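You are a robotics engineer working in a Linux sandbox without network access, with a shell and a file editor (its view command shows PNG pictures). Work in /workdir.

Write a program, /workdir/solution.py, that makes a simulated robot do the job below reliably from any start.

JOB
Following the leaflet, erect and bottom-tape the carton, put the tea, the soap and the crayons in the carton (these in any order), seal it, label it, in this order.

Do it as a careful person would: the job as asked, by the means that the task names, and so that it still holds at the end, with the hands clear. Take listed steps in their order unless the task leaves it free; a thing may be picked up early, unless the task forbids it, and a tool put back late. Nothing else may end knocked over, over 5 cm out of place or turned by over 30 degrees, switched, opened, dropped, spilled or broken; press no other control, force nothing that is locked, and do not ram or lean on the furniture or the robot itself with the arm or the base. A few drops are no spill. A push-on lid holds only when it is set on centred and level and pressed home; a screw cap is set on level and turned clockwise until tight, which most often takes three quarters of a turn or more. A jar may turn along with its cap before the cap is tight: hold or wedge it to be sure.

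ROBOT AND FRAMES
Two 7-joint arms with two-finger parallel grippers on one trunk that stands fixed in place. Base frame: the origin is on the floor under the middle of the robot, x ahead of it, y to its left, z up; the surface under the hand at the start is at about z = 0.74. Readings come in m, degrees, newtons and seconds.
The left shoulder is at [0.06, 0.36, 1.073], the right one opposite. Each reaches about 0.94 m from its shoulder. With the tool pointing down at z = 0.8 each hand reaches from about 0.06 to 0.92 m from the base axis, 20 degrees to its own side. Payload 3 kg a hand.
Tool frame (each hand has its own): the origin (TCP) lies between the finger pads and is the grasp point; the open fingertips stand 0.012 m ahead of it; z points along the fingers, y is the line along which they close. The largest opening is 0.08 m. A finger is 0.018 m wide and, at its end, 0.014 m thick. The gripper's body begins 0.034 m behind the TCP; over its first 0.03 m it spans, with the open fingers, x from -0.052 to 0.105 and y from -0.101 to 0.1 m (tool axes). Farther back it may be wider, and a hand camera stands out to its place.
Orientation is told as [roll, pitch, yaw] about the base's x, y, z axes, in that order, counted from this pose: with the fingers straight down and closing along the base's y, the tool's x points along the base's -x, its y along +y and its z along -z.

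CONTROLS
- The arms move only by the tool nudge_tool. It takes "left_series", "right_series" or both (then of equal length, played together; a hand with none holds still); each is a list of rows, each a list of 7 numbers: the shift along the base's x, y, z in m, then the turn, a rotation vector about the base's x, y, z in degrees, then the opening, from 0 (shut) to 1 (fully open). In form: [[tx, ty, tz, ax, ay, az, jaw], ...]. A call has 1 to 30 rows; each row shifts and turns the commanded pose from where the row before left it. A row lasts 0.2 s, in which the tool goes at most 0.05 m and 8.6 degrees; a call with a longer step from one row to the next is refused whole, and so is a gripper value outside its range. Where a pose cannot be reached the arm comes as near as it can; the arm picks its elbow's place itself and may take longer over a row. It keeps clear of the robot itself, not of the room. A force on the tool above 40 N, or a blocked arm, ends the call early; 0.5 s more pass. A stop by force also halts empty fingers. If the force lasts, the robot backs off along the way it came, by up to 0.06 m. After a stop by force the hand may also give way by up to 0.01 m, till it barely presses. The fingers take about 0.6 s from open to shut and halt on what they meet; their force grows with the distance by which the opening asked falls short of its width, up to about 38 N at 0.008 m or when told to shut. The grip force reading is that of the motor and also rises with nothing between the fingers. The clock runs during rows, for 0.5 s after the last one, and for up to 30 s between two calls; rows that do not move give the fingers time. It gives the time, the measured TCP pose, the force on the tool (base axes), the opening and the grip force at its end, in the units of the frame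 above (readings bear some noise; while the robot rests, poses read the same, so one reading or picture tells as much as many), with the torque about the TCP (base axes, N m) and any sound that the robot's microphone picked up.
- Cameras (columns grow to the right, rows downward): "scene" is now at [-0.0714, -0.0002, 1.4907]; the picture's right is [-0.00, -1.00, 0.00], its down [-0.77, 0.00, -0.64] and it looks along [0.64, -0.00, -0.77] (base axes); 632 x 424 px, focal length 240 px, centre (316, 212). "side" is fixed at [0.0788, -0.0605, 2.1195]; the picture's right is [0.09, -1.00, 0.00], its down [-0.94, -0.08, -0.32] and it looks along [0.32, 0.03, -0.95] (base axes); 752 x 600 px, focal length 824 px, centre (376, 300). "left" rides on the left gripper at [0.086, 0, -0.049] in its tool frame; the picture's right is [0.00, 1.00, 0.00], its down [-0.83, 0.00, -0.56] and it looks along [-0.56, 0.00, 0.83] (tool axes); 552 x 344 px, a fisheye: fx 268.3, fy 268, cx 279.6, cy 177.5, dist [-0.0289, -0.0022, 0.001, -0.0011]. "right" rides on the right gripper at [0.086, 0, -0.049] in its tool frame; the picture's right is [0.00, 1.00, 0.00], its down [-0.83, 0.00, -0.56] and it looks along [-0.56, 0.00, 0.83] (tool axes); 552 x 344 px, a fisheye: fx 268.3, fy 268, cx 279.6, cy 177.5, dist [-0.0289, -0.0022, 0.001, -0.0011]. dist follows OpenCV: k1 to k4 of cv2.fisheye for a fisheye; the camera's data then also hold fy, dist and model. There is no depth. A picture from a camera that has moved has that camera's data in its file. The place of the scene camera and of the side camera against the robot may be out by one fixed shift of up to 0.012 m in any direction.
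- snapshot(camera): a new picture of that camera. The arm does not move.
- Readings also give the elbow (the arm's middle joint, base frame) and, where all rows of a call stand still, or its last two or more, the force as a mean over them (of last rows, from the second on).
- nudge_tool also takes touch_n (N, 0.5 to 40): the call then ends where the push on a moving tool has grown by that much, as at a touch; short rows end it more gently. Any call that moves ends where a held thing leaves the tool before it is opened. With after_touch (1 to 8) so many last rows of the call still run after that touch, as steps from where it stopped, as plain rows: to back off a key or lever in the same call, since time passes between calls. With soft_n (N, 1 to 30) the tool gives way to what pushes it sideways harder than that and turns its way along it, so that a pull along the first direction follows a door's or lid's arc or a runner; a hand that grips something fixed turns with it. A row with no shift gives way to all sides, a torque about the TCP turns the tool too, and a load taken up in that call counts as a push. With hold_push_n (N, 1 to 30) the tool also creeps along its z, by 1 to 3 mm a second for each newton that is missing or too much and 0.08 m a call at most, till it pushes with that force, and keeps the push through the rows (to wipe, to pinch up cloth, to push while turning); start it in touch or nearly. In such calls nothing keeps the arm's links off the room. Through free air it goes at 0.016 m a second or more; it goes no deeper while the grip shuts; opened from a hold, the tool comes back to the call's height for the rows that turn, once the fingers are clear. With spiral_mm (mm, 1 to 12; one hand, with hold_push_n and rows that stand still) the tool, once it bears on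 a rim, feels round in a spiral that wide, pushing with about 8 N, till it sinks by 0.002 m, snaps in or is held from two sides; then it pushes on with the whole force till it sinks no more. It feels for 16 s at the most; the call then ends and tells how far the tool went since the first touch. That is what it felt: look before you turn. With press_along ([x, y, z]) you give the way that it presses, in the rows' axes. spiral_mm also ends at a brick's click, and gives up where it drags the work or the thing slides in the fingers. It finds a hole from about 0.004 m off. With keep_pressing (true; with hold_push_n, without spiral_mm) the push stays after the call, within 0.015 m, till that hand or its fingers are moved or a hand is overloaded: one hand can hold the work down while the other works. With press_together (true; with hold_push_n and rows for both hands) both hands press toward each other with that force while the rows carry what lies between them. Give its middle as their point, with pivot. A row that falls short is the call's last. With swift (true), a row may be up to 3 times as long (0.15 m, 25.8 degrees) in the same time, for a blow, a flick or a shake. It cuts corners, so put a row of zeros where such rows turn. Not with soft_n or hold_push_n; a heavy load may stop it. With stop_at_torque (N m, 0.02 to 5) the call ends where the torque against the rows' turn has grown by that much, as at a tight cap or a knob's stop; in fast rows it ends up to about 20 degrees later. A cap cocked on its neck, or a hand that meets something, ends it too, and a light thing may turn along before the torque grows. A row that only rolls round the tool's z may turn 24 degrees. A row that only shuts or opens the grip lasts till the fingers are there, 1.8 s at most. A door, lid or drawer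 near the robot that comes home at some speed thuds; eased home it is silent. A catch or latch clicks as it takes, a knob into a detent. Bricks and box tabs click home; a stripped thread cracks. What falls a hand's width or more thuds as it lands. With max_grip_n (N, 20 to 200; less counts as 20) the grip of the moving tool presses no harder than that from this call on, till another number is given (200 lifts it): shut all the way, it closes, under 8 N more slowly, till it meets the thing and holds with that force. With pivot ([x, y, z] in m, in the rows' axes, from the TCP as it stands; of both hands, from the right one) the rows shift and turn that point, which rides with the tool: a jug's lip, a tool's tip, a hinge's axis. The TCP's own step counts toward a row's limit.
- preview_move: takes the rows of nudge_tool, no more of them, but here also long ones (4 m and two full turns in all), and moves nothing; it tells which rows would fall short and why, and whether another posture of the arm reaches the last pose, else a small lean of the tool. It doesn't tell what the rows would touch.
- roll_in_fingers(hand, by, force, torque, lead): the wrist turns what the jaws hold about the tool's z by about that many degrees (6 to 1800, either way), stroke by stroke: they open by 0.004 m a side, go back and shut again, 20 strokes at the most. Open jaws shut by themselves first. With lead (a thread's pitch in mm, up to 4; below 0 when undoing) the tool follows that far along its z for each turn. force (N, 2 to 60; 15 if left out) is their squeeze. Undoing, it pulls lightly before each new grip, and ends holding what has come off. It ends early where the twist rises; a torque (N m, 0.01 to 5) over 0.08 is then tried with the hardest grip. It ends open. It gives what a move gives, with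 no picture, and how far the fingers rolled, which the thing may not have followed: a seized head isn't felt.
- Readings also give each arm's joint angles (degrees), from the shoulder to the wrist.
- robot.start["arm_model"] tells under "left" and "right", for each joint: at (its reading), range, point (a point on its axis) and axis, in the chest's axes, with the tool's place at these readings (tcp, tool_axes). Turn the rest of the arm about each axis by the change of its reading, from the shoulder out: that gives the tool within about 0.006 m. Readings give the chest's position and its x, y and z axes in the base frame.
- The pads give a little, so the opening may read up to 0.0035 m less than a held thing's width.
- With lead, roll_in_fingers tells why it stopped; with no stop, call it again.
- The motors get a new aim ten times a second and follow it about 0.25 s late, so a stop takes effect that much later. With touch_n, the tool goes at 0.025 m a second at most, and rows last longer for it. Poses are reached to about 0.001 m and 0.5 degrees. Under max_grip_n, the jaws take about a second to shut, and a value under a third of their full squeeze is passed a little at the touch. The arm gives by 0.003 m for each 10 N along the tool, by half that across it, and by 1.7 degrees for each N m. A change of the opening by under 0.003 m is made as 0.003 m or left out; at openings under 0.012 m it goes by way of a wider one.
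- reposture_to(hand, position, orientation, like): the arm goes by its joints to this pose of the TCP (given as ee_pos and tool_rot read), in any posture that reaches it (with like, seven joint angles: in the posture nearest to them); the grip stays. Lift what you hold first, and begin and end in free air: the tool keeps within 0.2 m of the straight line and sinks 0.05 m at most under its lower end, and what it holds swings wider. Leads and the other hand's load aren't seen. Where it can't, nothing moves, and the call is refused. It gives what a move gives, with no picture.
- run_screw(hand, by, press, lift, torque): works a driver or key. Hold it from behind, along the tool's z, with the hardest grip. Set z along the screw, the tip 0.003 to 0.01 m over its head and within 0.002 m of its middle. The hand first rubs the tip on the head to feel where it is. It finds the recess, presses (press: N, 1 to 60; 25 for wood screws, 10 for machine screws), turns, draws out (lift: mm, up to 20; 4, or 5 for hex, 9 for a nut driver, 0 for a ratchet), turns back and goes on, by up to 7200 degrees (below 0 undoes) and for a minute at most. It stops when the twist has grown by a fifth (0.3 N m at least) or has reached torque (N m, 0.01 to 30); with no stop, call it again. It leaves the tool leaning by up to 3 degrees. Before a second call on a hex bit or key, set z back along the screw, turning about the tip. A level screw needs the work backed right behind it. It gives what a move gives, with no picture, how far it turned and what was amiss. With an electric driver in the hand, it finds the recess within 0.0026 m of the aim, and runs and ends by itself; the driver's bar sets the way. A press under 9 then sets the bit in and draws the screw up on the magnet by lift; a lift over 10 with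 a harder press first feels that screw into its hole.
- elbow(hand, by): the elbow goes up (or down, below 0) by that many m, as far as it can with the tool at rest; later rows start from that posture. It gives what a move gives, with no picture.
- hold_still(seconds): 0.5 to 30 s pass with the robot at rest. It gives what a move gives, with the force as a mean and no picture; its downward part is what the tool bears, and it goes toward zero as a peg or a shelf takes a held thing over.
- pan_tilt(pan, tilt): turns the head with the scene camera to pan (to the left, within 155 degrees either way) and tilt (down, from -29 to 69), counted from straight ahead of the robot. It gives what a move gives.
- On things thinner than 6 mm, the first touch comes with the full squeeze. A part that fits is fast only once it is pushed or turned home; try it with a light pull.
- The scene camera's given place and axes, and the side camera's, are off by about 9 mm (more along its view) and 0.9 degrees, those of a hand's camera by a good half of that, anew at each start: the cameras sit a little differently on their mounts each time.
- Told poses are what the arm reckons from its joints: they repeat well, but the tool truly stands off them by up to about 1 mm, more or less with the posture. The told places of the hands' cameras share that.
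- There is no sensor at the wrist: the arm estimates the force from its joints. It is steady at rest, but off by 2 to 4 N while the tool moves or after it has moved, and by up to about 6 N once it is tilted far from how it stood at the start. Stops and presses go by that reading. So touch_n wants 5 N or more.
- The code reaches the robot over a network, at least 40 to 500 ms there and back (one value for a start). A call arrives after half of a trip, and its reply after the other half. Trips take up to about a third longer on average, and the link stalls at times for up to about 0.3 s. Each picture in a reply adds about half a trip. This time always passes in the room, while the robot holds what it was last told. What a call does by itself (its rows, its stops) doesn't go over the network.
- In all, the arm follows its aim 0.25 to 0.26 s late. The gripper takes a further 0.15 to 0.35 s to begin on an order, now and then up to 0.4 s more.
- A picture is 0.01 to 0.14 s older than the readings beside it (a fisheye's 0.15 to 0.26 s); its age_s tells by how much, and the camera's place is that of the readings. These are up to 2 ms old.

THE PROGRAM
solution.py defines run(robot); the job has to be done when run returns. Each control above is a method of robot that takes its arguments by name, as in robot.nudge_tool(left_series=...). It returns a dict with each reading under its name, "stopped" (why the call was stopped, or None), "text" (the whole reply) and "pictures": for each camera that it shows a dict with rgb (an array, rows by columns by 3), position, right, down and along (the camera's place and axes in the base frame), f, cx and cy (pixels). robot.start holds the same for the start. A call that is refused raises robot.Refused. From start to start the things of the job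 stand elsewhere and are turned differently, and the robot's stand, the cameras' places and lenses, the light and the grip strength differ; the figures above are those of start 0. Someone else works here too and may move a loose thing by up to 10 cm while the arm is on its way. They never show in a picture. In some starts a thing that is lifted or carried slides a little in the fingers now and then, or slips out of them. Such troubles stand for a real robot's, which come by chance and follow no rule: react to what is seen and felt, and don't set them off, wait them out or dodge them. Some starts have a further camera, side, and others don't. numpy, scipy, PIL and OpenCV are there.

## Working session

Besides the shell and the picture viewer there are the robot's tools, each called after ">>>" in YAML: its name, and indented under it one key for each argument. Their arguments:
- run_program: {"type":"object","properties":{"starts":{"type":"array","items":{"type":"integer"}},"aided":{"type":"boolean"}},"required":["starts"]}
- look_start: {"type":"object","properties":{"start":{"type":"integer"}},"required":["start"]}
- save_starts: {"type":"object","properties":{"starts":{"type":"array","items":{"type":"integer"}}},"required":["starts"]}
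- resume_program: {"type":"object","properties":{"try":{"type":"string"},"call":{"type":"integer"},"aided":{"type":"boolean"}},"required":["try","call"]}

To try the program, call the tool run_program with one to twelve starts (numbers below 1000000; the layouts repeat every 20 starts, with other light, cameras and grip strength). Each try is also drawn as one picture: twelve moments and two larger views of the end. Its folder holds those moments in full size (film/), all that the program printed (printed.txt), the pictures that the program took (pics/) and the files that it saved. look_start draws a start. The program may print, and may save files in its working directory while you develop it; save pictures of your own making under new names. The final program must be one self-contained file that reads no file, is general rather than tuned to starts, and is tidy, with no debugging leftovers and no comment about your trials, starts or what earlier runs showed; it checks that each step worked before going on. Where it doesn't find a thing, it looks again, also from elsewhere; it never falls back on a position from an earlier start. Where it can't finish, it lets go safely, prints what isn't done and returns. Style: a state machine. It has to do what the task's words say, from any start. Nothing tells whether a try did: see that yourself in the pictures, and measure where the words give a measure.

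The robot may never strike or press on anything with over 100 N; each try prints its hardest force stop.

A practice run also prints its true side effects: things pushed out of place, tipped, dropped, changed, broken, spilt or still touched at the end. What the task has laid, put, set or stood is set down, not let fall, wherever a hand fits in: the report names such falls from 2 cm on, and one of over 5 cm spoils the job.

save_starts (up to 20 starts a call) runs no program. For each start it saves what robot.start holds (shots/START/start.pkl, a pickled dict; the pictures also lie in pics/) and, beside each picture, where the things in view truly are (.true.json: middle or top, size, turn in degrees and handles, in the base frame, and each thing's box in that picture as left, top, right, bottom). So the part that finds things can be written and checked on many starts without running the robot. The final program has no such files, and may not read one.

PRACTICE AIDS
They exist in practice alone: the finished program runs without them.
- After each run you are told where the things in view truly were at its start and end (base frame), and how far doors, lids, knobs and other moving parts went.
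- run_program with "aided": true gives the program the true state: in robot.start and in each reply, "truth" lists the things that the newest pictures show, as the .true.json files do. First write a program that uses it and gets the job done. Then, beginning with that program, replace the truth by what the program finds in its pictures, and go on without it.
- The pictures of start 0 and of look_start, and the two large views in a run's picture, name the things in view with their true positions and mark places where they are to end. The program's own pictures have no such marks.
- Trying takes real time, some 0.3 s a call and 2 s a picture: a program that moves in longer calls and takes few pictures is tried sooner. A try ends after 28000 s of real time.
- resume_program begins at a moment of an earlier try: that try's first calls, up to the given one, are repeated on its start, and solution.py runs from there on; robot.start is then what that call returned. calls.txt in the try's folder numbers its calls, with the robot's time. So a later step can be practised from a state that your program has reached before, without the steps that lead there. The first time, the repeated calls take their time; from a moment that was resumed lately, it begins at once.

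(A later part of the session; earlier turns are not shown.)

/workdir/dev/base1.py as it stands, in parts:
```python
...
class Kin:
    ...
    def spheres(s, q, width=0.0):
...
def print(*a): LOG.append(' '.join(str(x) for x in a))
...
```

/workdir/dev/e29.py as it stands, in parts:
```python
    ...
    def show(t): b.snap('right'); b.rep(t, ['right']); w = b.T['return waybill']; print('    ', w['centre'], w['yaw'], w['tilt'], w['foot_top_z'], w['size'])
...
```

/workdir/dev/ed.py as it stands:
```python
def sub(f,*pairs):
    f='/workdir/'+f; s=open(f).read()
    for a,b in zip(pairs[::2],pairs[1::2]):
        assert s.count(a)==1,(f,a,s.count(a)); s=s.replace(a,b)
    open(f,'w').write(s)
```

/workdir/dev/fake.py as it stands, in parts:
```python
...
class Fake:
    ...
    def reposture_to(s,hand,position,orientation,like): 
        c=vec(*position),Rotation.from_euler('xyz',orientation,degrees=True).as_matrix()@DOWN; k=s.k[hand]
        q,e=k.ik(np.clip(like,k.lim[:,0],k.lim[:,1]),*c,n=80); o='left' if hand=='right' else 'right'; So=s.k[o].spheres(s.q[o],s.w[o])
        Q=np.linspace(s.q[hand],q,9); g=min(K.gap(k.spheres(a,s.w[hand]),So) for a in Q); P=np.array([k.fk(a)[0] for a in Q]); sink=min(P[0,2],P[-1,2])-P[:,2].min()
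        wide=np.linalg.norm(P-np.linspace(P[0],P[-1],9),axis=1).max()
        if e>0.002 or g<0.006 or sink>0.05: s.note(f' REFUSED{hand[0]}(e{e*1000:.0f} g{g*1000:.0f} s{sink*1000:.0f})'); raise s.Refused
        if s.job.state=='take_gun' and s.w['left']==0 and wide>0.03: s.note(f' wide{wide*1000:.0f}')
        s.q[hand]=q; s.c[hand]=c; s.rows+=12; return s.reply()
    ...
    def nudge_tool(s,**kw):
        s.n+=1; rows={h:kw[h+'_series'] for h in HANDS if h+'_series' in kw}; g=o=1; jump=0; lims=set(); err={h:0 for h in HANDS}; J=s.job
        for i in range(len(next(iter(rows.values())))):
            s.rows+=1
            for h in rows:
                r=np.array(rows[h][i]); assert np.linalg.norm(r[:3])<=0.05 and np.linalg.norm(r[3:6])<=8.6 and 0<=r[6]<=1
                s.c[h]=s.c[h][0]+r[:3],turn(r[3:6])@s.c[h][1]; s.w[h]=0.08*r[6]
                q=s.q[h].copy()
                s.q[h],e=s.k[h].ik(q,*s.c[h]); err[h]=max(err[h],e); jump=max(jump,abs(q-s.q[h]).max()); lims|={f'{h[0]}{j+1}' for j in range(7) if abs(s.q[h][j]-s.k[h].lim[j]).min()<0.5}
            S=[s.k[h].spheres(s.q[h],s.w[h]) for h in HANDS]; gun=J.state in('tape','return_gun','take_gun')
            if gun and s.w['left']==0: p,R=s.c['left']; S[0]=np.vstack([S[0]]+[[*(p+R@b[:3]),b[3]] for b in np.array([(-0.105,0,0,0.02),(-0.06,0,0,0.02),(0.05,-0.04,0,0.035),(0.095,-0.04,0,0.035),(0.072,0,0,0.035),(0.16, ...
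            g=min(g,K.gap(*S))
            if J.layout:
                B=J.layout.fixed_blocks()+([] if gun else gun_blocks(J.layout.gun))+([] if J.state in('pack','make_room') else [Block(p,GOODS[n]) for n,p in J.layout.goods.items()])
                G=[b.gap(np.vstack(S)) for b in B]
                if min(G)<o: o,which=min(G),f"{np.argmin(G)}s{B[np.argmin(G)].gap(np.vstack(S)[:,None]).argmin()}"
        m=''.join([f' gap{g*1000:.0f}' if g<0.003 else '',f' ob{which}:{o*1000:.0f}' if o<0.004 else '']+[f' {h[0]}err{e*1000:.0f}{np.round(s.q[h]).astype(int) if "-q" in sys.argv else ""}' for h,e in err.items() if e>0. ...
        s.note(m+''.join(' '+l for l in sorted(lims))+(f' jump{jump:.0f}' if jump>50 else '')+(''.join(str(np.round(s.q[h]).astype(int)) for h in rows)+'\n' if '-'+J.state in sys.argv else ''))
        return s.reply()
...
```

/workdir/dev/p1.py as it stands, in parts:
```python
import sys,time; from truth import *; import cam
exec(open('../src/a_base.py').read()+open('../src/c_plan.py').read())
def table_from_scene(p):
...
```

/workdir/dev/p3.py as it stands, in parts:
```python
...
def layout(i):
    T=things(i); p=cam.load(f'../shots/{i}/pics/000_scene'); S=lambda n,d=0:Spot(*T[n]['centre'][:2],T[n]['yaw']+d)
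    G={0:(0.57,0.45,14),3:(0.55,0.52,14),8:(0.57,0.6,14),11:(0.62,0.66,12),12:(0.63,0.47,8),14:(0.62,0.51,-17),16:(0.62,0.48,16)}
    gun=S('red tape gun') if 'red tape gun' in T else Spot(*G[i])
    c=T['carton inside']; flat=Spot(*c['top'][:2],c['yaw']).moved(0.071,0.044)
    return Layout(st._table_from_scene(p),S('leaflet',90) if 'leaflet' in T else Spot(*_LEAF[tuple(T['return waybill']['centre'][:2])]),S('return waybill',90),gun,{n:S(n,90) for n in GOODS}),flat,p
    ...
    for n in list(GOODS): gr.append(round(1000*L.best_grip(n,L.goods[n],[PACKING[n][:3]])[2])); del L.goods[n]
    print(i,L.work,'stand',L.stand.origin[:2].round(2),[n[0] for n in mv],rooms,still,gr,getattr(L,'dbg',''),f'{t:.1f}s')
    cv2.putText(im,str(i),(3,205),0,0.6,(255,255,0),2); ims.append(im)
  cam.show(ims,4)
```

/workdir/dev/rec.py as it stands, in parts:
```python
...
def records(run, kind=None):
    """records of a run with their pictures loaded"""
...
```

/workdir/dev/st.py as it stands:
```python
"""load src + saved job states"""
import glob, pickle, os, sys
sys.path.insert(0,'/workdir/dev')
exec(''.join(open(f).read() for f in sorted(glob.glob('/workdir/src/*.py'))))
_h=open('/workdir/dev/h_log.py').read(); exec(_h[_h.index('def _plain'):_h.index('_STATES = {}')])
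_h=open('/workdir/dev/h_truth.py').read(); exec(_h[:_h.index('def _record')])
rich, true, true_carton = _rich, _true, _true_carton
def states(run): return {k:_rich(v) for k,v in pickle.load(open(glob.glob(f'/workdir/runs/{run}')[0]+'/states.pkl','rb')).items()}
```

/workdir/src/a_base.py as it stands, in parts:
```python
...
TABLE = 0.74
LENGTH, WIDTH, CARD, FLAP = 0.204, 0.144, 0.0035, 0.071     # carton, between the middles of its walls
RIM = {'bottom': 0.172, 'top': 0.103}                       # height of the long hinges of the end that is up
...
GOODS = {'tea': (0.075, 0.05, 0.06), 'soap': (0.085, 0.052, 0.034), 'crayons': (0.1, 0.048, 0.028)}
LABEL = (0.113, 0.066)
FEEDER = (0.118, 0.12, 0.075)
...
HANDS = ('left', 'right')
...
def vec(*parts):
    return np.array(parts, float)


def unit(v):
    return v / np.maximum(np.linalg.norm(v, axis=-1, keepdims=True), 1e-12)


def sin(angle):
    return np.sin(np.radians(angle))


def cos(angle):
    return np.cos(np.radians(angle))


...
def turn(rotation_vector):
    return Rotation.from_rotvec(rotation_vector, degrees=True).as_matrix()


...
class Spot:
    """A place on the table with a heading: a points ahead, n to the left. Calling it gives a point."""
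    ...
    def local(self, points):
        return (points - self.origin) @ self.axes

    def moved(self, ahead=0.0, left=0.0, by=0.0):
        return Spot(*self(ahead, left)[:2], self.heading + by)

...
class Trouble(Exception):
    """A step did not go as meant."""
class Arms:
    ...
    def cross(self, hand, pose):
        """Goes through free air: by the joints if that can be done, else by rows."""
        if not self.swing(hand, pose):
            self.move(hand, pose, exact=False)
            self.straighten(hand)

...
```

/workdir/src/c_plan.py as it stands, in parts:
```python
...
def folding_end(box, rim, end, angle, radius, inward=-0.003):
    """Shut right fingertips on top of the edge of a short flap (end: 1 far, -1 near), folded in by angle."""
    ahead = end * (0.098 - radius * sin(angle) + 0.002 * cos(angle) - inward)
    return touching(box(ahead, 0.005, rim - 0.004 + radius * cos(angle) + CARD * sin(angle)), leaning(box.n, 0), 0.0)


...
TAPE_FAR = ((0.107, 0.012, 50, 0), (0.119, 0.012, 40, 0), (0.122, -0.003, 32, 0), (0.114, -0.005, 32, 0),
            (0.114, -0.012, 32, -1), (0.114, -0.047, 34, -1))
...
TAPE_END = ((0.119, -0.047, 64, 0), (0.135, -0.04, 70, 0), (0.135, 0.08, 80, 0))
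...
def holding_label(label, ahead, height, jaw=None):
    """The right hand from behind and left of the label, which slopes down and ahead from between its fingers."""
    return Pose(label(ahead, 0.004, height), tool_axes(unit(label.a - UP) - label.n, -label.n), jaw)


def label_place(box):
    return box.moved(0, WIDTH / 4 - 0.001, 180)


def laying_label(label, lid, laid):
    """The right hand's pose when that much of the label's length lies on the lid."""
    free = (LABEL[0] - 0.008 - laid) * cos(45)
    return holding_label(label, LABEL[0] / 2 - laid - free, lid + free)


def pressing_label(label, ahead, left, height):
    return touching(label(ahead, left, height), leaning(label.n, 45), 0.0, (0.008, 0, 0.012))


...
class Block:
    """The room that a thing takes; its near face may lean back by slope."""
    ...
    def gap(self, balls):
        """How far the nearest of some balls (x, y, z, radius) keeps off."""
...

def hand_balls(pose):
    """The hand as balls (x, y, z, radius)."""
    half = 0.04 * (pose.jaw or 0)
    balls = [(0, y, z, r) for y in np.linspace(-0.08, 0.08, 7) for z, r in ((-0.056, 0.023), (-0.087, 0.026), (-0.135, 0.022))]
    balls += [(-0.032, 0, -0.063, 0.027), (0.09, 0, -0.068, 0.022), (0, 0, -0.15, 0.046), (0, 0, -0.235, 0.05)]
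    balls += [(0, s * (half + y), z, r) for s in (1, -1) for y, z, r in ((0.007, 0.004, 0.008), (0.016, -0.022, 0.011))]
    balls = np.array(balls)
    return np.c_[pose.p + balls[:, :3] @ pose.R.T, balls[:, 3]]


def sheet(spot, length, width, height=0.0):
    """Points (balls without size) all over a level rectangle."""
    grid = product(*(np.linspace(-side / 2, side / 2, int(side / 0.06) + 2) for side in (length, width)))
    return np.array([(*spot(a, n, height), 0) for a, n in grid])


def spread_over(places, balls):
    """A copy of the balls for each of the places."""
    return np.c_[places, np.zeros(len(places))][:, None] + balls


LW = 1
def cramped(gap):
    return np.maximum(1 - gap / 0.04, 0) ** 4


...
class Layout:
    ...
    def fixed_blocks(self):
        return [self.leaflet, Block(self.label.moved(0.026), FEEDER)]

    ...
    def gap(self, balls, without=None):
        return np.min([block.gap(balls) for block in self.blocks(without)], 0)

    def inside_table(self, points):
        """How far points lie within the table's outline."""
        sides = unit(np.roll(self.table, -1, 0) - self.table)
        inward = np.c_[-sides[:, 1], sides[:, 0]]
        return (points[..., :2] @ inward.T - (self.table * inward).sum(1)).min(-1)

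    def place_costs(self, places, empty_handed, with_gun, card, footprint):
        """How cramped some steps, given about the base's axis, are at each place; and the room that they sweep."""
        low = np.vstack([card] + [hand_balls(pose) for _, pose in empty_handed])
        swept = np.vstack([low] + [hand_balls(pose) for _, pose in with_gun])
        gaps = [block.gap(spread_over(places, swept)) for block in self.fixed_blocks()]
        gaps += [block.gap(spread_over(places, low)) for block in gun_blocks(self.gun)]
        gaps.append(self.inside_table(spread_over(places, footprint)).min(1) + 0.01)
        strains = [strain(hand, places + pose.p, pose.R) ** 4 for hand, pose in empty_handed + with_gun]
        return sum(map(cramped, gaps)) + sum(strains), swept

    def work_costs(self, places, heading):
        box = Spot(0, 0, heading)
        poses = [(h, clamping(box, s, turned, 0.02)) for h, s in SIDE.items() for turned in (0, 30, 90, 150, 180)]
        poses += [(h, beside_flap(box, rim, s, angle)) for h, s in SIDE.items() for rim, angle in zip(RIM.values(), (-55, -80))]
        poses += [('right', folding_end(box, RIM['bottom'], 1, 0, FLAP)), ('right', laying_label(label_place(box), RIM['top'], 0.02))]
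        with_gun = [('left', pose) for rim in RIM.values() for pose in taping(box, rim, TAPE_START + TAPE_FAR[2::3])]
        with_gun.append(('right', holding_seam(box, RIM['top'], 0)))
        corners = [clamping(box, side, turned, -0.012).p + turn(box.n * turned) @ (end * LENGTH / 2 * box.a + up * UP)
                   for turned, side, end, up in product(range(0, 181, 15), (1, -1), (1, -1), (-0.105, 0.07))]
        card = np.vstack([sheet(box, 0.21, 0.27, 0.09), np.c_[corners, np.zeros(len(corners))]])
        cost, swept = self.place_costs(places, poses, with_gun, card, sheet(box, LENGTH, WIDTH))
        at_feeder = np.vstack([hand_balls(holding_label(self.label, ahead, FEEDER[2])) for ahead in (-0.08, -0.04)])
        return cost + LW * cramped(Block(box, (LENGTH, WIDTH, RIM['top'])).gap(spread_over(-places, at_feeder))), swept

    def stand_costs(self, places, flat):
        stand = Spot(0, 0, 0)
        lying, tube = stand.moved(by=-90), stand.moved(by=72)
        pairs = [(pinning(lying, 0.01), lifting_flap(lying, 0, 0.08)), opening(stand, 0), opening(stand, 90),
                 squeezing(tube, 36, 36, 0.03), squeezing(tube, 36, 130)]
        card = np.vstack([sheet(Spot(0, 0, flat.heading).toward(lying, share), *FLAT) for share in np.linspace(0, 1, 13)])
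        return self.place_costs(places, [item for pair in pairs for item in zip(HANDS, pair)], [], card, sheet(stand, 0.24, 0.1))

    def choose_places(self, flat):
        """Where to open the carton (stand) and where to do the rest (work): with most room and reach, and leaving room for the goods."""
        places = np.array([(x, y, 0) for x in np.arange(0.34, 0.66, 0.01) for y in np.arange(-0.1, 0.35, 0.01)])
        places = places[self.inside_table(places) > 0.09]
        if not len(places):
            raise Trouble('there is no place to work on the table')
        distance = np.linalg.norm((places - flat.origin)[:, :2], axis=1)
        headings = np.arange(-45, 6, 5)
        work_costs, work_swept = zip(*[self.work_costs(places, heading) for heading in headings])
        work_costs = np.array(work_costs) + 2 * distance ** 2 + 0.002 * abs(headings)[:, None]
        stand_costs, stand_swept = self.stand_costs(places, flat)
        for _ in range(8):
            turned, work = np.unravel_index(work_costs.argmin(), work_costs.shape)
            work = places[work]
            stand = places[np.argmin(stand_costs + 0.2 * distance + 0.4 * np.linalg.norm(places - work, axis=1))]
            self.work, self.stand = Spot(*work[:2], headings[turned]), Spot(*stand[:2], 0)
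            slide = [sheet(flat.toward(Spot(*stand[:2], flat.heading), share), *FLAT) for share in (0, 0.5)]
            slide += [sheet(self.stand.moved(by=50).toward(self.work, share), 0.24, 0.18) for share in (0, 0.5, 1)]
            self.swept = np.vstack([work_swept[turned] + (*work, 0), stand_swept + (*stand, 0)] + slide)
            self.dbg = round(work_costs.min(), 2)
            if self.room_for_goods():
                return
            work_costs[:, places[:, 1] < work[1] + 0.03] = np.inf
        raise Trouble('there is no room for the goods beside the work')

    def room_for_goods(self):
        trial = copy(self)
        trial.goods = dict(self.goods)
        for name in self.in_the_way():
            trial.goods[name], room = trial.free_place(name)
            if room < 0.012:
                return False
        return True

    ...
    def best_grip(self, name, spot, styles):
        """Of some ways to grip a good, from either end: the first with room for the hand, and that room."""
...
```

```bash
cd /workdir/dev; python3 - <<'E'
from ed import sub
sub('dev/fake.py',"if e>0.002 or g<0.006 or sink>0.05:","g=K.gap(k.spheres(q,s.w[hand]),So)\n        if e>0.002 or g<0.006:","if s.job.state=='take_gun' and s.w['left']==0 and wide>0.03","if 'gun' in s.job.state and s.w['left']==0 and hand=='left' and wide>0.06")
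sub('src/c_plan.py',"""        cost, swept = self.place_costs(places, poses, with_gun, card, sheet(box, LENGTH, WIDTH))
        at_feeder = np.vstack([hand_balls(holding_label(self.label, ahead, FEEDER[2])) for ahead in (-0.08, -0.04)])
        return cost + LW * cramped(Block(box, (LENGTH, WIDTH, RIM['top'])).gap(spread_over(-places, at_feeder))), swept
""","""        return self.place_costs(places, poses, with_gun, card, sheet(box, LENGTH, WIDTH))
""","LW = 1\n","",
"""        poses += [('right', folding_end(box, RIM['bottom'], 1, 0, FLAP)), ('right', laying_label(label_place(box), RIM['top'], 0.02))]
""","""        poses.append(('right', folding_end(box, RIM['bottom'], 1, 0, FLAP)))
""",
"""            self.dbg = round(work_costs.min(), 2)
            if self.room_for_goods():
                return
            work_costs[:, places[:, 1] < work[1] + 0.03] = np.inf
        raise Trouble('there is no room for the goods beside the work')
""","""            if self.room_for_goods():
                return
            work_costs[:, places[:, 1] < work[1] + 0.03] += 3
            stand_costs[places[:, 1] < stand[1] + 0.03] += 1
""",
"""        places = np.array([(x, y, 0) for x in np.arange(0.34, 0.66, 0.01) for y in np.arange(-0.1, 0.35, 0.01)])
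        places = places[self.inside_table(places) > 0.09]
        if not len(places):
            raise Trouble('there is no place to work on the table')
""","""        places = self.places()
""",
"""    def place_costs(""","""    def places(self):
        places = np.array([(x, y, 0) for x in np.arange(0.34, 0.66, 0.01) for y in np.arange(-0.06, 0.35, 0.01)])
        if self.inside_table(places).max() < 0.1:
            raise Trouble('there is no place to work on the table')
        return places[self.inside_table(places) > 0.09]

    def place_costs(""",
"""    def room_for_goods(""","""    def labelling_place(self, box):
        \"\"\"Where the sealed carton leaves room at the feeder and both hands reach its lid.\"\"\"
        places, spot, lid = self.places(), Spot(0, 0, box.heading), RIM['top'] + CARD
        label = label_place(spot)
        poses = [('right', laying_label(label, lid, 0.02)), ('left', pressing_label(label, 0.04, -0.012, lid))]
        costs, _ = self.place_costs(places, poses, [], *[sheet(spot, LENGTH, WIDTH)] * 2)
        at_feeder = np.vstack([hand_balls(holding_label(self.label, ahead, FEEDER[2])) for ahead in (-0.08, -0.04)])
        costs += cramped(Block(spot, (LENGTH, WIDTH, lid)).gap(spread_over(-places, at_feeder)))
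        x, y, _ = places[np.argmin(costs + 0.5 * np.linalg.norm((places - box.origin)[:, :2], axis=1))]
        return Spot(x, y, box.heading)

    def room_for_goods(""",
"Block(self.label.moved(0.026), FEEDER)]","Block(self.label.moved(0.026), FEEDER), Block(self.label, (*LABEL, FEEDER[2]))]")
sub('dev/p3.py',"getattr(L,'dbg','')","L.labelling_place(L.work)")
sub('dev/fake.py',"B=J.layout.fixed_blocks()+","B=J.layout.fixed_blocks()[:2 if 'label' in J.state else 3]+")
E
sed -i 's/cam.show(ims,4)/cam.show(ims,5)/' p3.py; ./F; python3 p3.py
```

```text
0 (0.490, -0.030) heading 0.0	    take_gun/+12 l7; take_gun/+12 l7
1 (0.390, -0.060) heading 0.0	    take_gun/+16 wide82; return_gun/+5 wide82; pack/pf+3 REFl(e0 g-9 s0); pack/pf+3 REFl(e0 g3 s0); take_gun/+16 wide82; return_gun/+5 wide82
2 (0.460, 0.240) heading -10.0	    fold_ends/pf+3 REFl(e0 g-2 s0); take_gun/+12 l7; pack/pf+3 REFl(e0 g-11 s0); fold_ends/pf+3 REFl(e0 g-14 s0); take_gun/+12 l7; tape/+24 ob0s44:-1; tape/+24 ob0s44:-5; stick_label/+6 rerr8 r7
3 (0.490, 0.120) heading -15.0	    take_gun/+12 l7; pack/pf+3 REFl(e0 g-7 s0); take_gun/+12 l7
4 (0.490, 0.210) heading -10.0	    return_gun/+6 l7; pack/pf+3 REFl(e0 g-4 s0); return_gun/+6 l7; stick_label/+6 rerr3 r7
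5 (0.510, 0.140) heading -10.0	    pack/pf+3 REFl(e0 g2 s0); stick_label/+6 r7
6 (0.440, 0.130) heading -20.0	    fold_ends/pf+3 REFl(e0 g2 s0); pack/pf+3 REFl(e0 g-21 s0); fold_ends/pf+3 REFl(e0 g-7 s0)
7 (0.450, -0.060) heading 0.0	    pack/pf+3 REFl(e0 g3 s0)
8 (0.470, 0.230) heading -10.0	    fold_ends/pf+3 REFl(e0 g6 s0); pack/pf+3 REFl(e0 g-10 s0); fold_ends/pf+3 REFl(e0 g-6 s0); stick_label/+6 rerr6 r7
9 (0.460, -0.050) heading 0.0	    take_gun/+16 wide67; return_gun/+5 wide67; pack/pf+3 REFl(e0 g5 s0); take_gun/+16 wide67; tape/+26 ob1s49:-6; return_gun/+5 wide67
10 (0.540, 0.050) heading 5.0	    take_gun/+12 l7; take_gun/+12 l7
11 (0.460, 0.240) heading -10.0	    fold_ends/pf+3 REFl(e0 g-2 s0); take_gun/+12 l7; pack/pf+3 REFl(e0 g-11 s0); fold_ends/pf+3 REFl(e0 g-14 s0); take_gun/+12 l7; tape/+24 ob0s44:-9; tape/+24 ob0s44:-13; stick_label/+6 rerr8 r7
12 (0.530, 0.040) heading 5.0	    take_gun/+12 l7; pack/take_good+1 ob2s66:2 rerr3 r7; pack/take_good+5 ob2s67:-6 r7; take_gun/+12 l7
13 (0.510, 0.150) heading -10.0	    take_gun/+12 l7; pack/pf+3 REFl(e0 g2 s0); take_gun/+12 l7
14 (0.450, -0.050) heading -10.0	    take_gun/+12 l7; take_gun/+15 wide196; return_gun/+5 wide61; return_gun/+6 l7; pack/pf+3 REFl(e0 g2 s0)
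15 (0.410, -0.060) heading 0.0	    take_gun/+16 wide84; return_gun/+5 wide84; pack/pf+3 REFl(e0 g-10 s0); take_gun/+16 wide84; return_gun/+5 wide84
16 (0.530, 0.040) heading 5.0	    take_gun/+12 l7; take_gun/+12 l7
17 (0.350, -0.060) heading 0.0	    take_gun/+16 wide116; return_gun/+5 wide116; pack/pf+3 REFl(e0 g1 s0); pack/pf+3 REFl(e0 g-17 s0); take_gun/+16 wide116; tape/+24 ob0s44:2; return_gun/+5 wide116
18 (0.450, -0.030) heading 5.0	    take_gun/+16 wide64; return_gun/+5 wide64; pack/pf+3 REFl(e0 g-2 s0); take_gun/+16 wide64; tape/+24 ob0s44:-2; tape/+24 ob0s44:-6; return_gun/+5 wide64
19 (0.410, 0.290) heading -10.0	    fold_ends/pf+3 REFl(e0 g-29 s0); fold_ends/+9 REFr(e3 g169 s0); take_gun/+5 l7; take_gun/+12 l7; return_gun/+6 l7; pack/pf+3 REFl(e0 g-33 s0); pack/pf+3 REFl(e0 g6 s0); return_gun/+6 l7; stick_label/+6 rerr20 r7
0 (0.490, -0.030) heading 0.0 stand [ 0.48 -0.02] ['s'] [33] [] [8, 8, 8] (0.490, -0.030) heading 0.0 5.0s
1 (0.390, -0.060) heading 0.0 stand [0.43 0.05] ['t', 's'] [31, 34] [] [8, 8, 5] (0.410, 0.070) heading 0.0 7.2s
2 (0.460, 0.240) heading -10.0 stand [0.47 0.19] ['t', 's'] [31, 33] [] [8, 8, 7] (0.460, 0.100) heading -10.0 6.9s
3 (0.490, 0.120) heading -15.0 stand [0.49 0.12] ['t', 's'] [35, 27] [] [8, 8, 8] (0.470, 0.090) heading -15.0 7.3s
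4 (0.490, 0.210) heading -10.0 stand [0.49 0.21] ['t', 's'] [30, 17] [] [8, 8, 8] (0.500, 0.060) heading -10.0 10.1s
5 (0.510, 0.140) heading -10.0 stand [0.51 0.14] [] [] [] [8, 6, 8] (0.510, 0.050) heading -10.0 2.6s
6 (0.440, 0.130) heading -20.0 stand [0.43 0.16] ['t'] [32] [] [8, 3, 6] (0.440, 0.130) heading -20.0 4.9s
7 (0.450, -0.060) heading 0.0 stand [ 0.47 -0.05] ['t', 's'] [32, 29] [] [8, 8, 8] (0.450, -0.060) heading 0.0 5.7s
8 (0.470, 0.230) heading -10.0 stand [0.47 0.23] ['s', 'c'] [31, 32] [] [8, 8, 8] (0.460, 0.210) heading -10.0 6.5s
9 (0.460, -0.050) heading 0.0 stand [ 0.44 -0.06] ['t', 's', 'c'] [32, 22, 16] [] [8, 8, 8] (0.430, 0.120) heading 0.0 8.0s
10 (0.540, 0.050) heading 5.0 stand [0.55 0.05] ['t', 's'] [30, 19] [] [7, 8, 8] (0.540, 0.020) heading 5.0 5.6s
11 (0.460, 0.240) heading -10.0 stand [0.47 0.2 ] ['t', 's'] [32, 29] [] [8, 8, -12] (0.460, 0.160) heading -10.0 6.3s
12 (0.530, 0.040) heading 5.0 stand [0.55 0.05] ['t', 'c'] [30, 32] [] [8, -12, 8] (0.530, 0.030) heading 5.0 7.1s
13 (0.510, 0.150) heading -10.0 stand [0.52 0.16] ['t', 'c'] [18, 18] [] [8, 8, 7] (0.510, 0.140) heading -10.0 7.0s
14 (0.450, -0.050) heading -10.0 stand [0.47 0.03] ['t', 's', 'c'] [32, 14, 14] [] [8, 8, 8] (0.470, 0.040) heading -10.0 9.2s
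15 (0.410, -0.060) heading 0.0 stand [0.43 0.07] ['t', 's', 'c'] [32, 31, 28] [] [8, 8, 8] (0.420, 0.010) heading 0.0 10.1s
16 (0.530, 0.040) heading 5.0 stand [0.53 0.05] ['t', 's', 'c'] [31, 33, 32] [] [8, 8, 8] (0.520, 0.030) heading 5.0 8.6s
17 (0.350, -0.060) heading 0.0 stand [0.4  0.08] ['t', 's', 'c'] [34, 31, 32] [] [8, 8, 8] (0.390, 0.060) heading 0.0 11.8s
18 (0.450, -0.030) heading 5.0 stand [0.47 0.03] ['t', 's'] [31, 20] [] [8, 8, 8] (0.460, -0.030) heading 5.0 11.2s
19 (0.410, 0.290) heading -10.0 stand [0.42 0.23] ['t'] [30] [] [8, 4, 4] (0.410, 0.150) heading -10.0 7.6s
```

View /tmp/a.png

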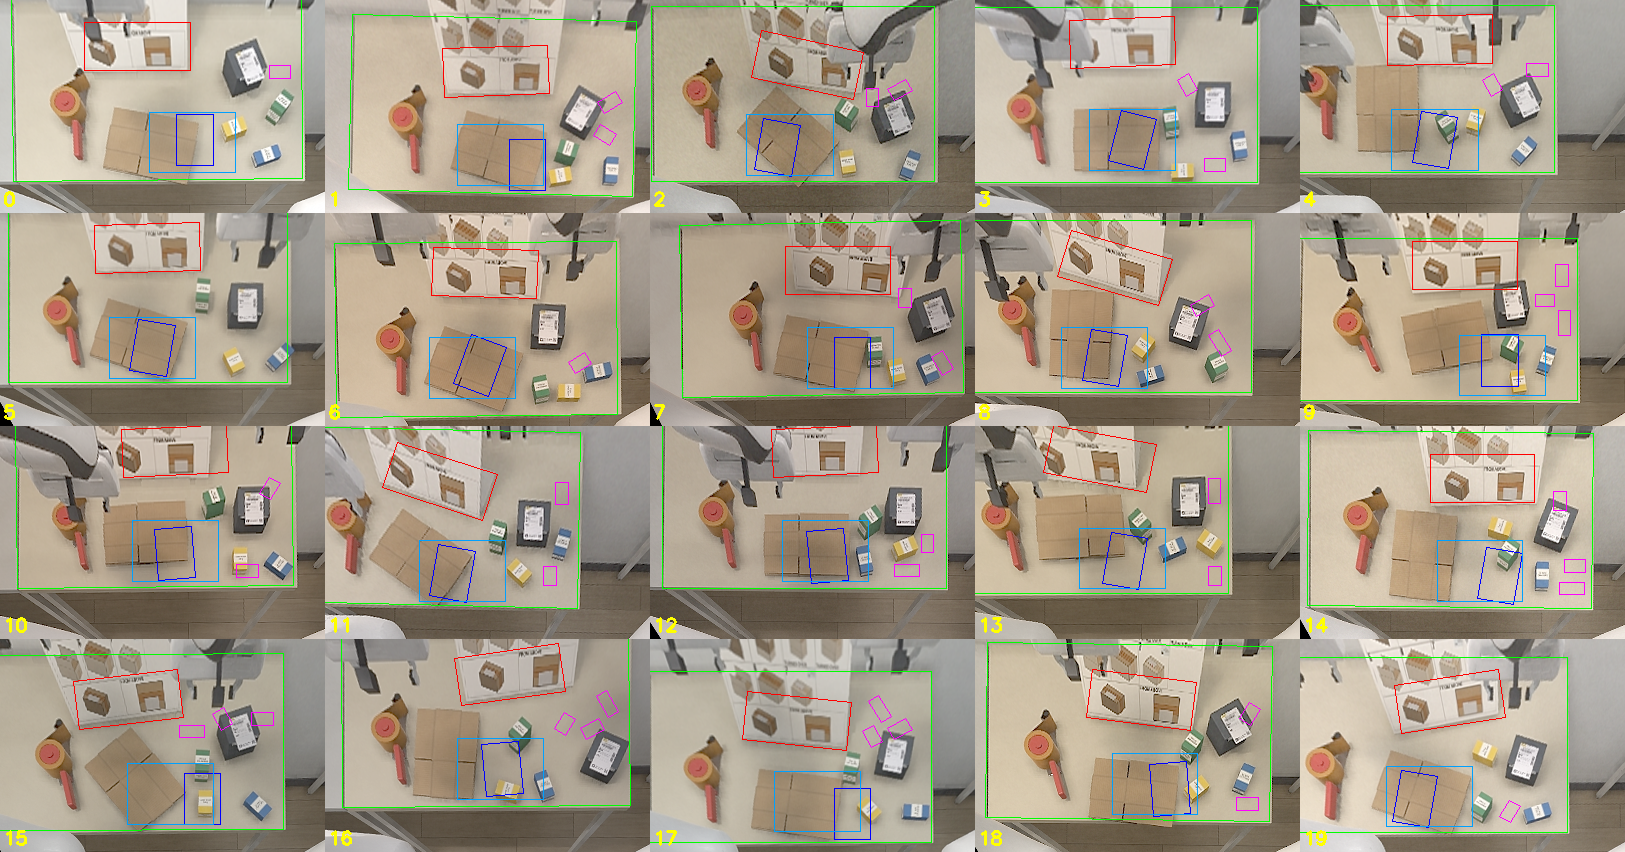

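```bash
cd /workdir/dev; python3 - <<'E'
from ed import sub
sub('src/c_plan.py',"""def hand_balls(pose):
    \"\"\"The hand as balls (x, y, z, radius).\"\"\"
""","""GUN_BALLS = ((-0.108, 0, 0, 0.016), (0.168, 0.037, 0, 0.027))


def hand_balls(pose, load=()):
    \"\"\"The hand as balls (x, y, z, radius).\"\"\"
""","    balls = np.array(balls)\n","    balls = np.array(balls + list(load))\n",
"[hand_balls(pose) for _, pose in with_gun]","[hand_balls(pose, GUN_BALLS if hand == 'left' else ()) for hand, pose in with_gun]",
"TAPE_START + TAPE_FAR[2::3])","TAPE_START + TAPE_FAR[2::3] + TAPE_END[1:2])")
E
cat > g4.py <<'E'
from p3 import *
for i in range(20):
    L,flat,_=layout(i)
    for n in GOODS:
        r=[round(1000*L.best_grip(n,L.goods[n],[(off,tilt,-0.002,roll)])[2]) for off,tilt,roll in ((0,0,0),(0.025,0,0),(0.015,25,0),(GOODS[n][0]/2-0.008,25,0),(0,0,15),(0,0,-15))]
        if r[0]<4: print(i,n,r,L.label.local(L.goods[n]()).round(3),round(L.goods[n].heading-L.label.heading))
E
python3 g4.py; ONLY=take_gun python3 fake.py 14 -take_gun | cut -c1-150 | head -8; ./F | grep -o "^[0-9]* ([^)]*) heading [-0-9.]*\|tape/[^;]*" | tr '\n' ' '
```

```text
6 soap [-7, -7, 0, 1, 7, 5] [-0.201 -0.095  0.   ] 92
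11 crayons [-16, -16, -21, -17, 3, 2] [-0.018 -0.119  0.   ] -13
12 soap [-18, -10, -25, -15, -13, -13] [-0.096 -0.016  0.   ] 113
17 crayons [-4, -1, 7, 7, 7, 7] [-0.148 -0.132  0.   ] 98
19 crayons [2, 0, 7, 8, 4, 4] [-0.128 -0.104  0.   ] 125
14 (0.450, -0.050) heading -10.0 stand [0.47 0.03] 280 3349 71 
    take_gun/pictures_from+3[-17  17   0 110  -1  67 -22]
; take_gun/+5[-17  11   0 102  -1  82 -22]
; take_gun/+5[ 115  -33 -133  127  -42   37 -184]
; take_gun/+9[ 122  -42 -141  122  -50   34 -179]
; take_gun/+10[ 122  -42 -141  122  -50   34 -179]
; take_gun/+12 l7[ 105  -67 -121   95  -21   75 -208]
; take_gun/+14[  98  -57  -97  101   32   86 -162]
0 (0.490, -0.030) heading 0.0 1 (0.390, -0.060) heading 0.0 2 (0.460, 0.240) heading -10.0 tape/+24 ob0s44:-1 tape/+24 ob0s44:-5 3 (0.490, 0.120) heading -15.0 4 (0.490, 0.210) heading -10.0 5 (0.510, 0.140) heading -10.0 6 (0.440, 0.130) heading -20.0 7 (0.450, -0.060) heading 0.0 8 (0.470, 0.230) heading -10.0 9 (0.440, -0.030) heading 5.0 10 (0.540, 0.050) heading 5.0 11 (0.450, 0.250) heading -10.0 tape/+24 ob0s44:2 tape/+24 ob0s44:-2 12 (0.530, 0.040) heading 5.0 13 (0.510, 0.150) heading -10.0 14 (0.450, -0.050) heading -10.0 15 (0.410, -0.060) heading 0.0 16 (0.530, 0.040) heading 5.0 17 (0.350, -0.060) heading 0.0 tape/+24 ob0s44:2 18 (0.440, -0.050) heading 0.0 tape/+24 ob0s44:1 tape/+24 ob0s44:-4 19 (0.410, 0.290) heading -10.0 
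```

```bash
cd /workdir/dev; python3 - <<'E'
from rec import *; import cam
r=records('064_start26','mounts')[0]; a=records('064_start26','all')[0]
cam.show([cv2.resize(p['rgb'],None,fx=0.72,fy=0.72,interpolation=cv2.INTER_AREA) for p in r['pics'][::2]+r['pics'][1::2]+a['pics']],4)
print({k:v for k,v in r['pics'][0].items() if k!='rgb'})
E
```

```text
{'position': array([0.4201, 0.4792, 1.1212]), 'right': array([ 0.7039,  0.7103, -0.0041]), 'down': array([ 0.5723, -0.5639,  0.5955]), 'along': array([ 0.4207, -0.4214, -0.8034]), 'f': 268.3, 'cx': 279.6, 'cy': 177.5, 'fy': 268.0, 'dist': array([-0.0289, -0.0022,  0.001 , -0.0011]), 'model': 'fisheye', 'age_s': 0.203, 'call': 2, 'camera': 'left', 'file': '/workdir/runs/064_start26/pics/002_left.png'}
```

View /tmp/a.png

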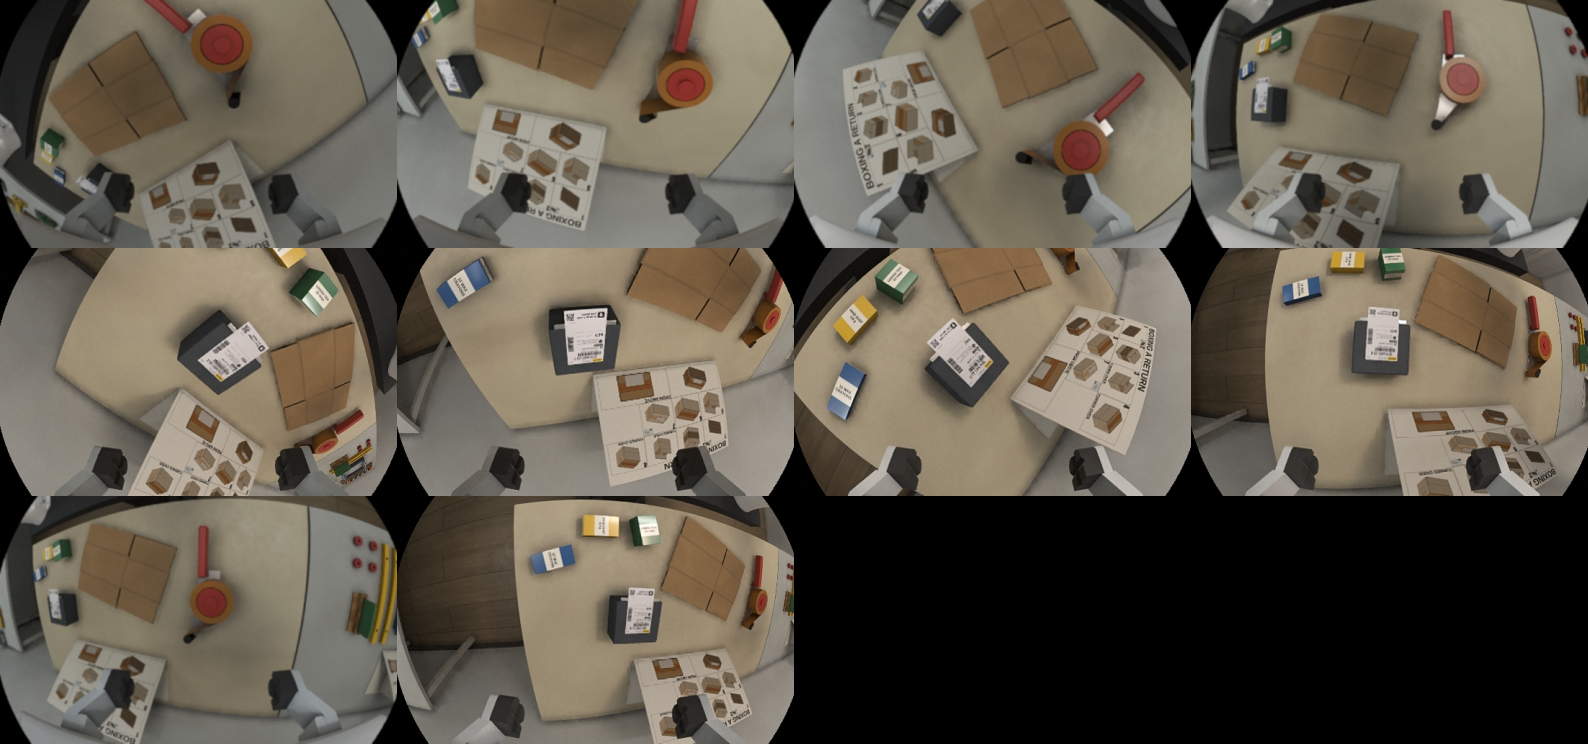

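```bash
cd /workdir; cat > src/a_pic.py <<'E'
# ---------------------------------------------------------------------------- pictures

class Camera:
    """A hand's fisheye camera. mount: how far it sits off its told place (a shift and a turn in its own axes)."""

    def __init__(self, told, mount=np.zeros(6)):
        axes = np.array([told['right'], told['down'], told['along']], float).T
        self.eye, self.axes = told['position'] + axes @ mount[:3], axes @ turn(mount[3:])
        self.focal, self.centre = vec(told['f'], told['fy']), vec(told['cx'], told['cy'])
        self.stretch = np.r_[np.flip(told['dist']), 1]

    def project(self, points):
        local = (points - self.eye) @ self.axes
        angle = np.minimum(np.arctan2(np.hypot(local[..., 0], local[..., 1]), local[..., 2]), 1.5)[..., None]
        return self.centre + self.focal * unit(local[..., :2]) * angle * np.polyval(self.stretch, angle ** 2)

    def rays(self, pixels):
        flat = (pixels - self.centre) / self.focal
        angles = np.linspace(0, 1.5, 300)
        angle = np.interp(np.linalg.norm(flat, axis=-1, keepdims=True), angles * np.polyval(self.stretch, angles ** 2), angles)
        return np.concatenate([unit(flat) * np.sin(angle), np.cos(angle)], -1) @ self.axes.T


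def sample(image, pixels):
    """An image's values at any array of pixel places; 0 outside it."""
    flat = pixels.reshape(-1, 2).astype(np.float32)
    rows = np.resize(flat, (len(flat) // 1024 + 1, 1024, 2))
    values = cv2.remap(image, rows, None, cv2.INTER_LINEAR)
    return values.reshape(-1, *image.shape[2:])[:len(flat)].reshape(pixels.shape[:-1] + image.shape[2:])


def grid(xs, ys, z):
    return np.stack(np.broadcast_arrays(np.asarray(xs)[:, None], np.asarray(ys), z), -1)


def landmarks(told):
    """SIFT features of a picture, found in its view from above: their pixels and their descriptors."""
    camera, step = Camera(told), 0.0016
    plane = grid(np.arange(0.2, 1.3, step), np.arange(-0.6, 0.85, step), TABLE + 0.03)
    grey = cv2.cvtColor(told['rgb'], cv2.COLOR_RGB2GRAY)
    grey = cv2.convertScaleAbs(grey, alpha=200 / max(np.percentile(grey, 90), 1))
    points, descriptors = cv2.SIFT_create(1200, contrastThreshold=0.02).detectAndCompute(sample(grey, camera.project(plane)), None)
    return camera.project(plane[0, 0] + np.array([(*point.pt[::-1], 0) for point in points]) * step), descriptors


def fit_mounts(views):
    """The mounts of both cameras with which the rays to the same landmarks meet. views: (hand, picture) pairs."""
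    features = [landmarks(told) for _, told in views]
    pairs = []
    for i, j in combinations(range(len(views)), 2):
        matches = cv2.BFMatcher().knnMatch(features[i][1], features[j][1], k=2)
        matches = [(best.queryIdx, best.trainIdx) for best, other in matches if best.distance < 0.8 * other.distance]
        if matches:
            pairs.append([(k, features[k][0][list(indices)]) for k, indices in zip((i, j), zip(*matches))])
    usual = np.tile((0.004, 0.004, 0.005, 0.4, 0.4, 0.4), (2, 1))

    def misses(values):
        mounts = dict(zip(HANDS, values.reshape(2, 6) * usual))
        cameras = [Camera(told, mounts[hand]) for hand, told in views]
        out = []
        for (i, first), (j, second) in pairs:
            a, b, base = cameras[i].rays(first), cameras[j].rays(second), unit(cameras[j].eye - cameras[i].eye)
            out.append(cameras[i].focal[0] * (np.cross(a, b) @ base) / np.sqrt(2 - (a @ base) ** 2 - (b @ base) ** 2))
        return np.concatenate(out)

    values = np.zeros(12)
    for pixels in (12, 4, 1.5):
        sound = abs(misses(values)) < pixels
        values = least_squares(lambda v: np.r_[misses(v)[sound], 0.15 * v], values, loss='soft_l1', f_scale=pixels / 5).x
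    global DBG; DBG = sound.sum(), len(sound), np.median(abs(misses(values)[sound])).round(2)
    return dict(zip(HANDS, values.reshape(2, 6) * usual))
E
cd dev; cat > v1.py <<'E'
from st import *; import st, time; from rec import records
np.set_printoptions(linewidth=200,suppress=True,precision=1)
M={}
for r in records('06[24]*','mounts'):
    t=time.time(); V=[(p['camera'],p) for p in r['pics']]; m=fit_mounts(V); M[r['run']]=m; out=[]
    for h in HANDS:
        P=[p for c,p in V if c==h]; g=np.max([p['rgb'].mean(2)/np.percentile(p['rgb'].mean(2),80) for p in P],0); c0=Camera(P[0]); c=Camera(P[0],m[h])
        d=(g<0.45).astype(np.uint8); d[:225]=0; d[:,:110]=0; d[:,450:]=0; n,lab,s,ce=cv2.connectedComponentsWithStats(cv2.morphologyEx(d,cv2.MORPH_OPEN,np.ones((3,3))))
        k=np.argsort(-s[1:,4])[:2]+1; k=k[np.argsort(s[k,0])]; uv=np.array([(s[k[0],0]+s[k[0],2]-0.5,s[k[0],1]),(s[k[1],0]-0.5,s[k[1],1])],float)
        ry=c.rays(uv)@c0.axes; e=(c.eye-c0.eye)@c0.axes; Q=e+ry*((0.1-e[2])/ry[:,2])[:,None]; out+= [Q[:,0].mean(),Q[:,1].mean(),Q[1,0]-Q[0,0]]
    print(r['run'],*[m[h]*(1000,1000,1000,1,1,1) for h in HANDS],st.DBG[0],st.DBG[2],np.array(out)*1000,f'{time.time()-t:.0f}s')
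pickle.dump(M,open('mounts.pkl','wb'))
E
python3 v1.py
```

```text
062_start0 [ 5.6  3.2 -3.8 -0.6  0.1 -0.3] [-2.3  3.4 -3.8  0.4 -0.6  0.6] 976 0.24 [ 1.5 33.9 77.3  1.4 33.6 78.9] 3s
062_start13 [ 6.5 -1.8 -2.3 -0.   0.2  0.4] [-4.8  1.2  4.4 -0.3 -0.2 -0. ] 1216 0.22 [ 0.4 32.8 76.9  0.2 33.  76.8] 4s
062_start17 [-3.5  2.8 -6.5 -0.5  0.1  0.1] [-0.4  1.2  4.3 -0.6  0.5 -0. ] 925 0.29 [-1.  34.1 79.7 -0.8 33.2 77.3] 3s
062_start6 [ 1.5 -3.6  5.6 -0.5  0.1  0.2] [-1.3 -3.9 -2.1 -0.5 -0.1  0.1] 764 0.28 [ 1.3 32.3 78.3  0.6 34.7 79.6] 3s
064_start20 [ 8.9 -3.1 -7.4  0.5  0.2 -0.2] [-1.3 -4.  -3.4 -0.1  0.4  0.2] 952 0.26 [ 0.9 33.5 77.6  0.3 33.9 78.5] 3s
064_start21 [-2.   3.   3.9 -0.   0.4 -0.3] [ 0.5  0.7  7.7  0.2  0.3 -0.3] 1063 0.25 [-1.1 34.  79.   0.1 33.8 77. ] 3s
064_start22 [-0.8  2.5  7.8 -0.6  0.5  0.6] [ 0.9 -0.5  5.7  0.1 -0.1 -0.6] 1257 0.25 [-2.8 34.7 78.9  0.7 32.5 78. ] 4s
064_start24 [-0.2  8.7  7.6  0.1 -0.2 -0.5] [ 5.5  0.8 -0.6  0.3 -0.2  0.1] 1323 0.19 [-0.7 35.2 77.9 -0.3 32.6 75.7] 3s
064_start26 [ 1.5  4.9 -2.3 -0.6 -0.5 -0.1] [ 1.3 -3.2 11.   0.  -0.6  0.4] 991 0.28 [ 0.2 32.5 76.6 -0.3 33.7 76.1] 3s
064_start28 [-3.7  2.5 -7.7  0.1 -0.4  0.2] [-1.3  3.6 -1.6 -0.4 -0.7 -0.4] 1159 0.25 [-0.2 33.4 79.   0.7 33.4 78.7] 3s
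064_start29 [-0.7  3.8 10.7  0.4  0.2 -0.4] [-4.4 -0.2 -9.5 -0.1  0.3  0.3] 1071 0.26 [-2.  35.7 78.5 -0.2 34.1 78.4] 3s
064_start31 [ 1.3  0.8  6.2 -0.2  0.1 -0. ] [ 6.1  2.9 -7.5 -0.1  0.   0.2] 1408 0.21 [-1.  33.7 78.1 -0.6 33.4 78.6] 2s
064_start33 [-4.2 -0.5 -3.5  0.5  0.2 -0.3] [-7.5 -0.4 -2.3 -0.3  0.1  0.2] 939 0.24 [ 0.3 33.5 76.6 -0.3 34.1 78.8] 2s
064_start35 [-8.  -3.2  5.6 -0.3  0.2 -0.5] [ 2.2  1.3 -1.4  0.2  0.1  0.2] 1130 0.28 [-0.8 34.5 78.6  0.4 33.3 76.9] 3s
064_start37 [-1.   3.  -2.3 -0.3  0.2  0.4] [-4.3 -0.2 -1.8 -0.5 -0.  -0.2] 1059 0.25 [-0.2 33.5 77.9 -0.4 33.4 77.2] 3s
064_start39 [ 4.   1.3  1.5  0.2 -0.4  0.5] [ 1.5  0.7 -1.1  0.2 -0.1 -0.1] 1127 0.29 [ 0.4 34.3 78.2  0.3 32.3 77.1] 3s
```

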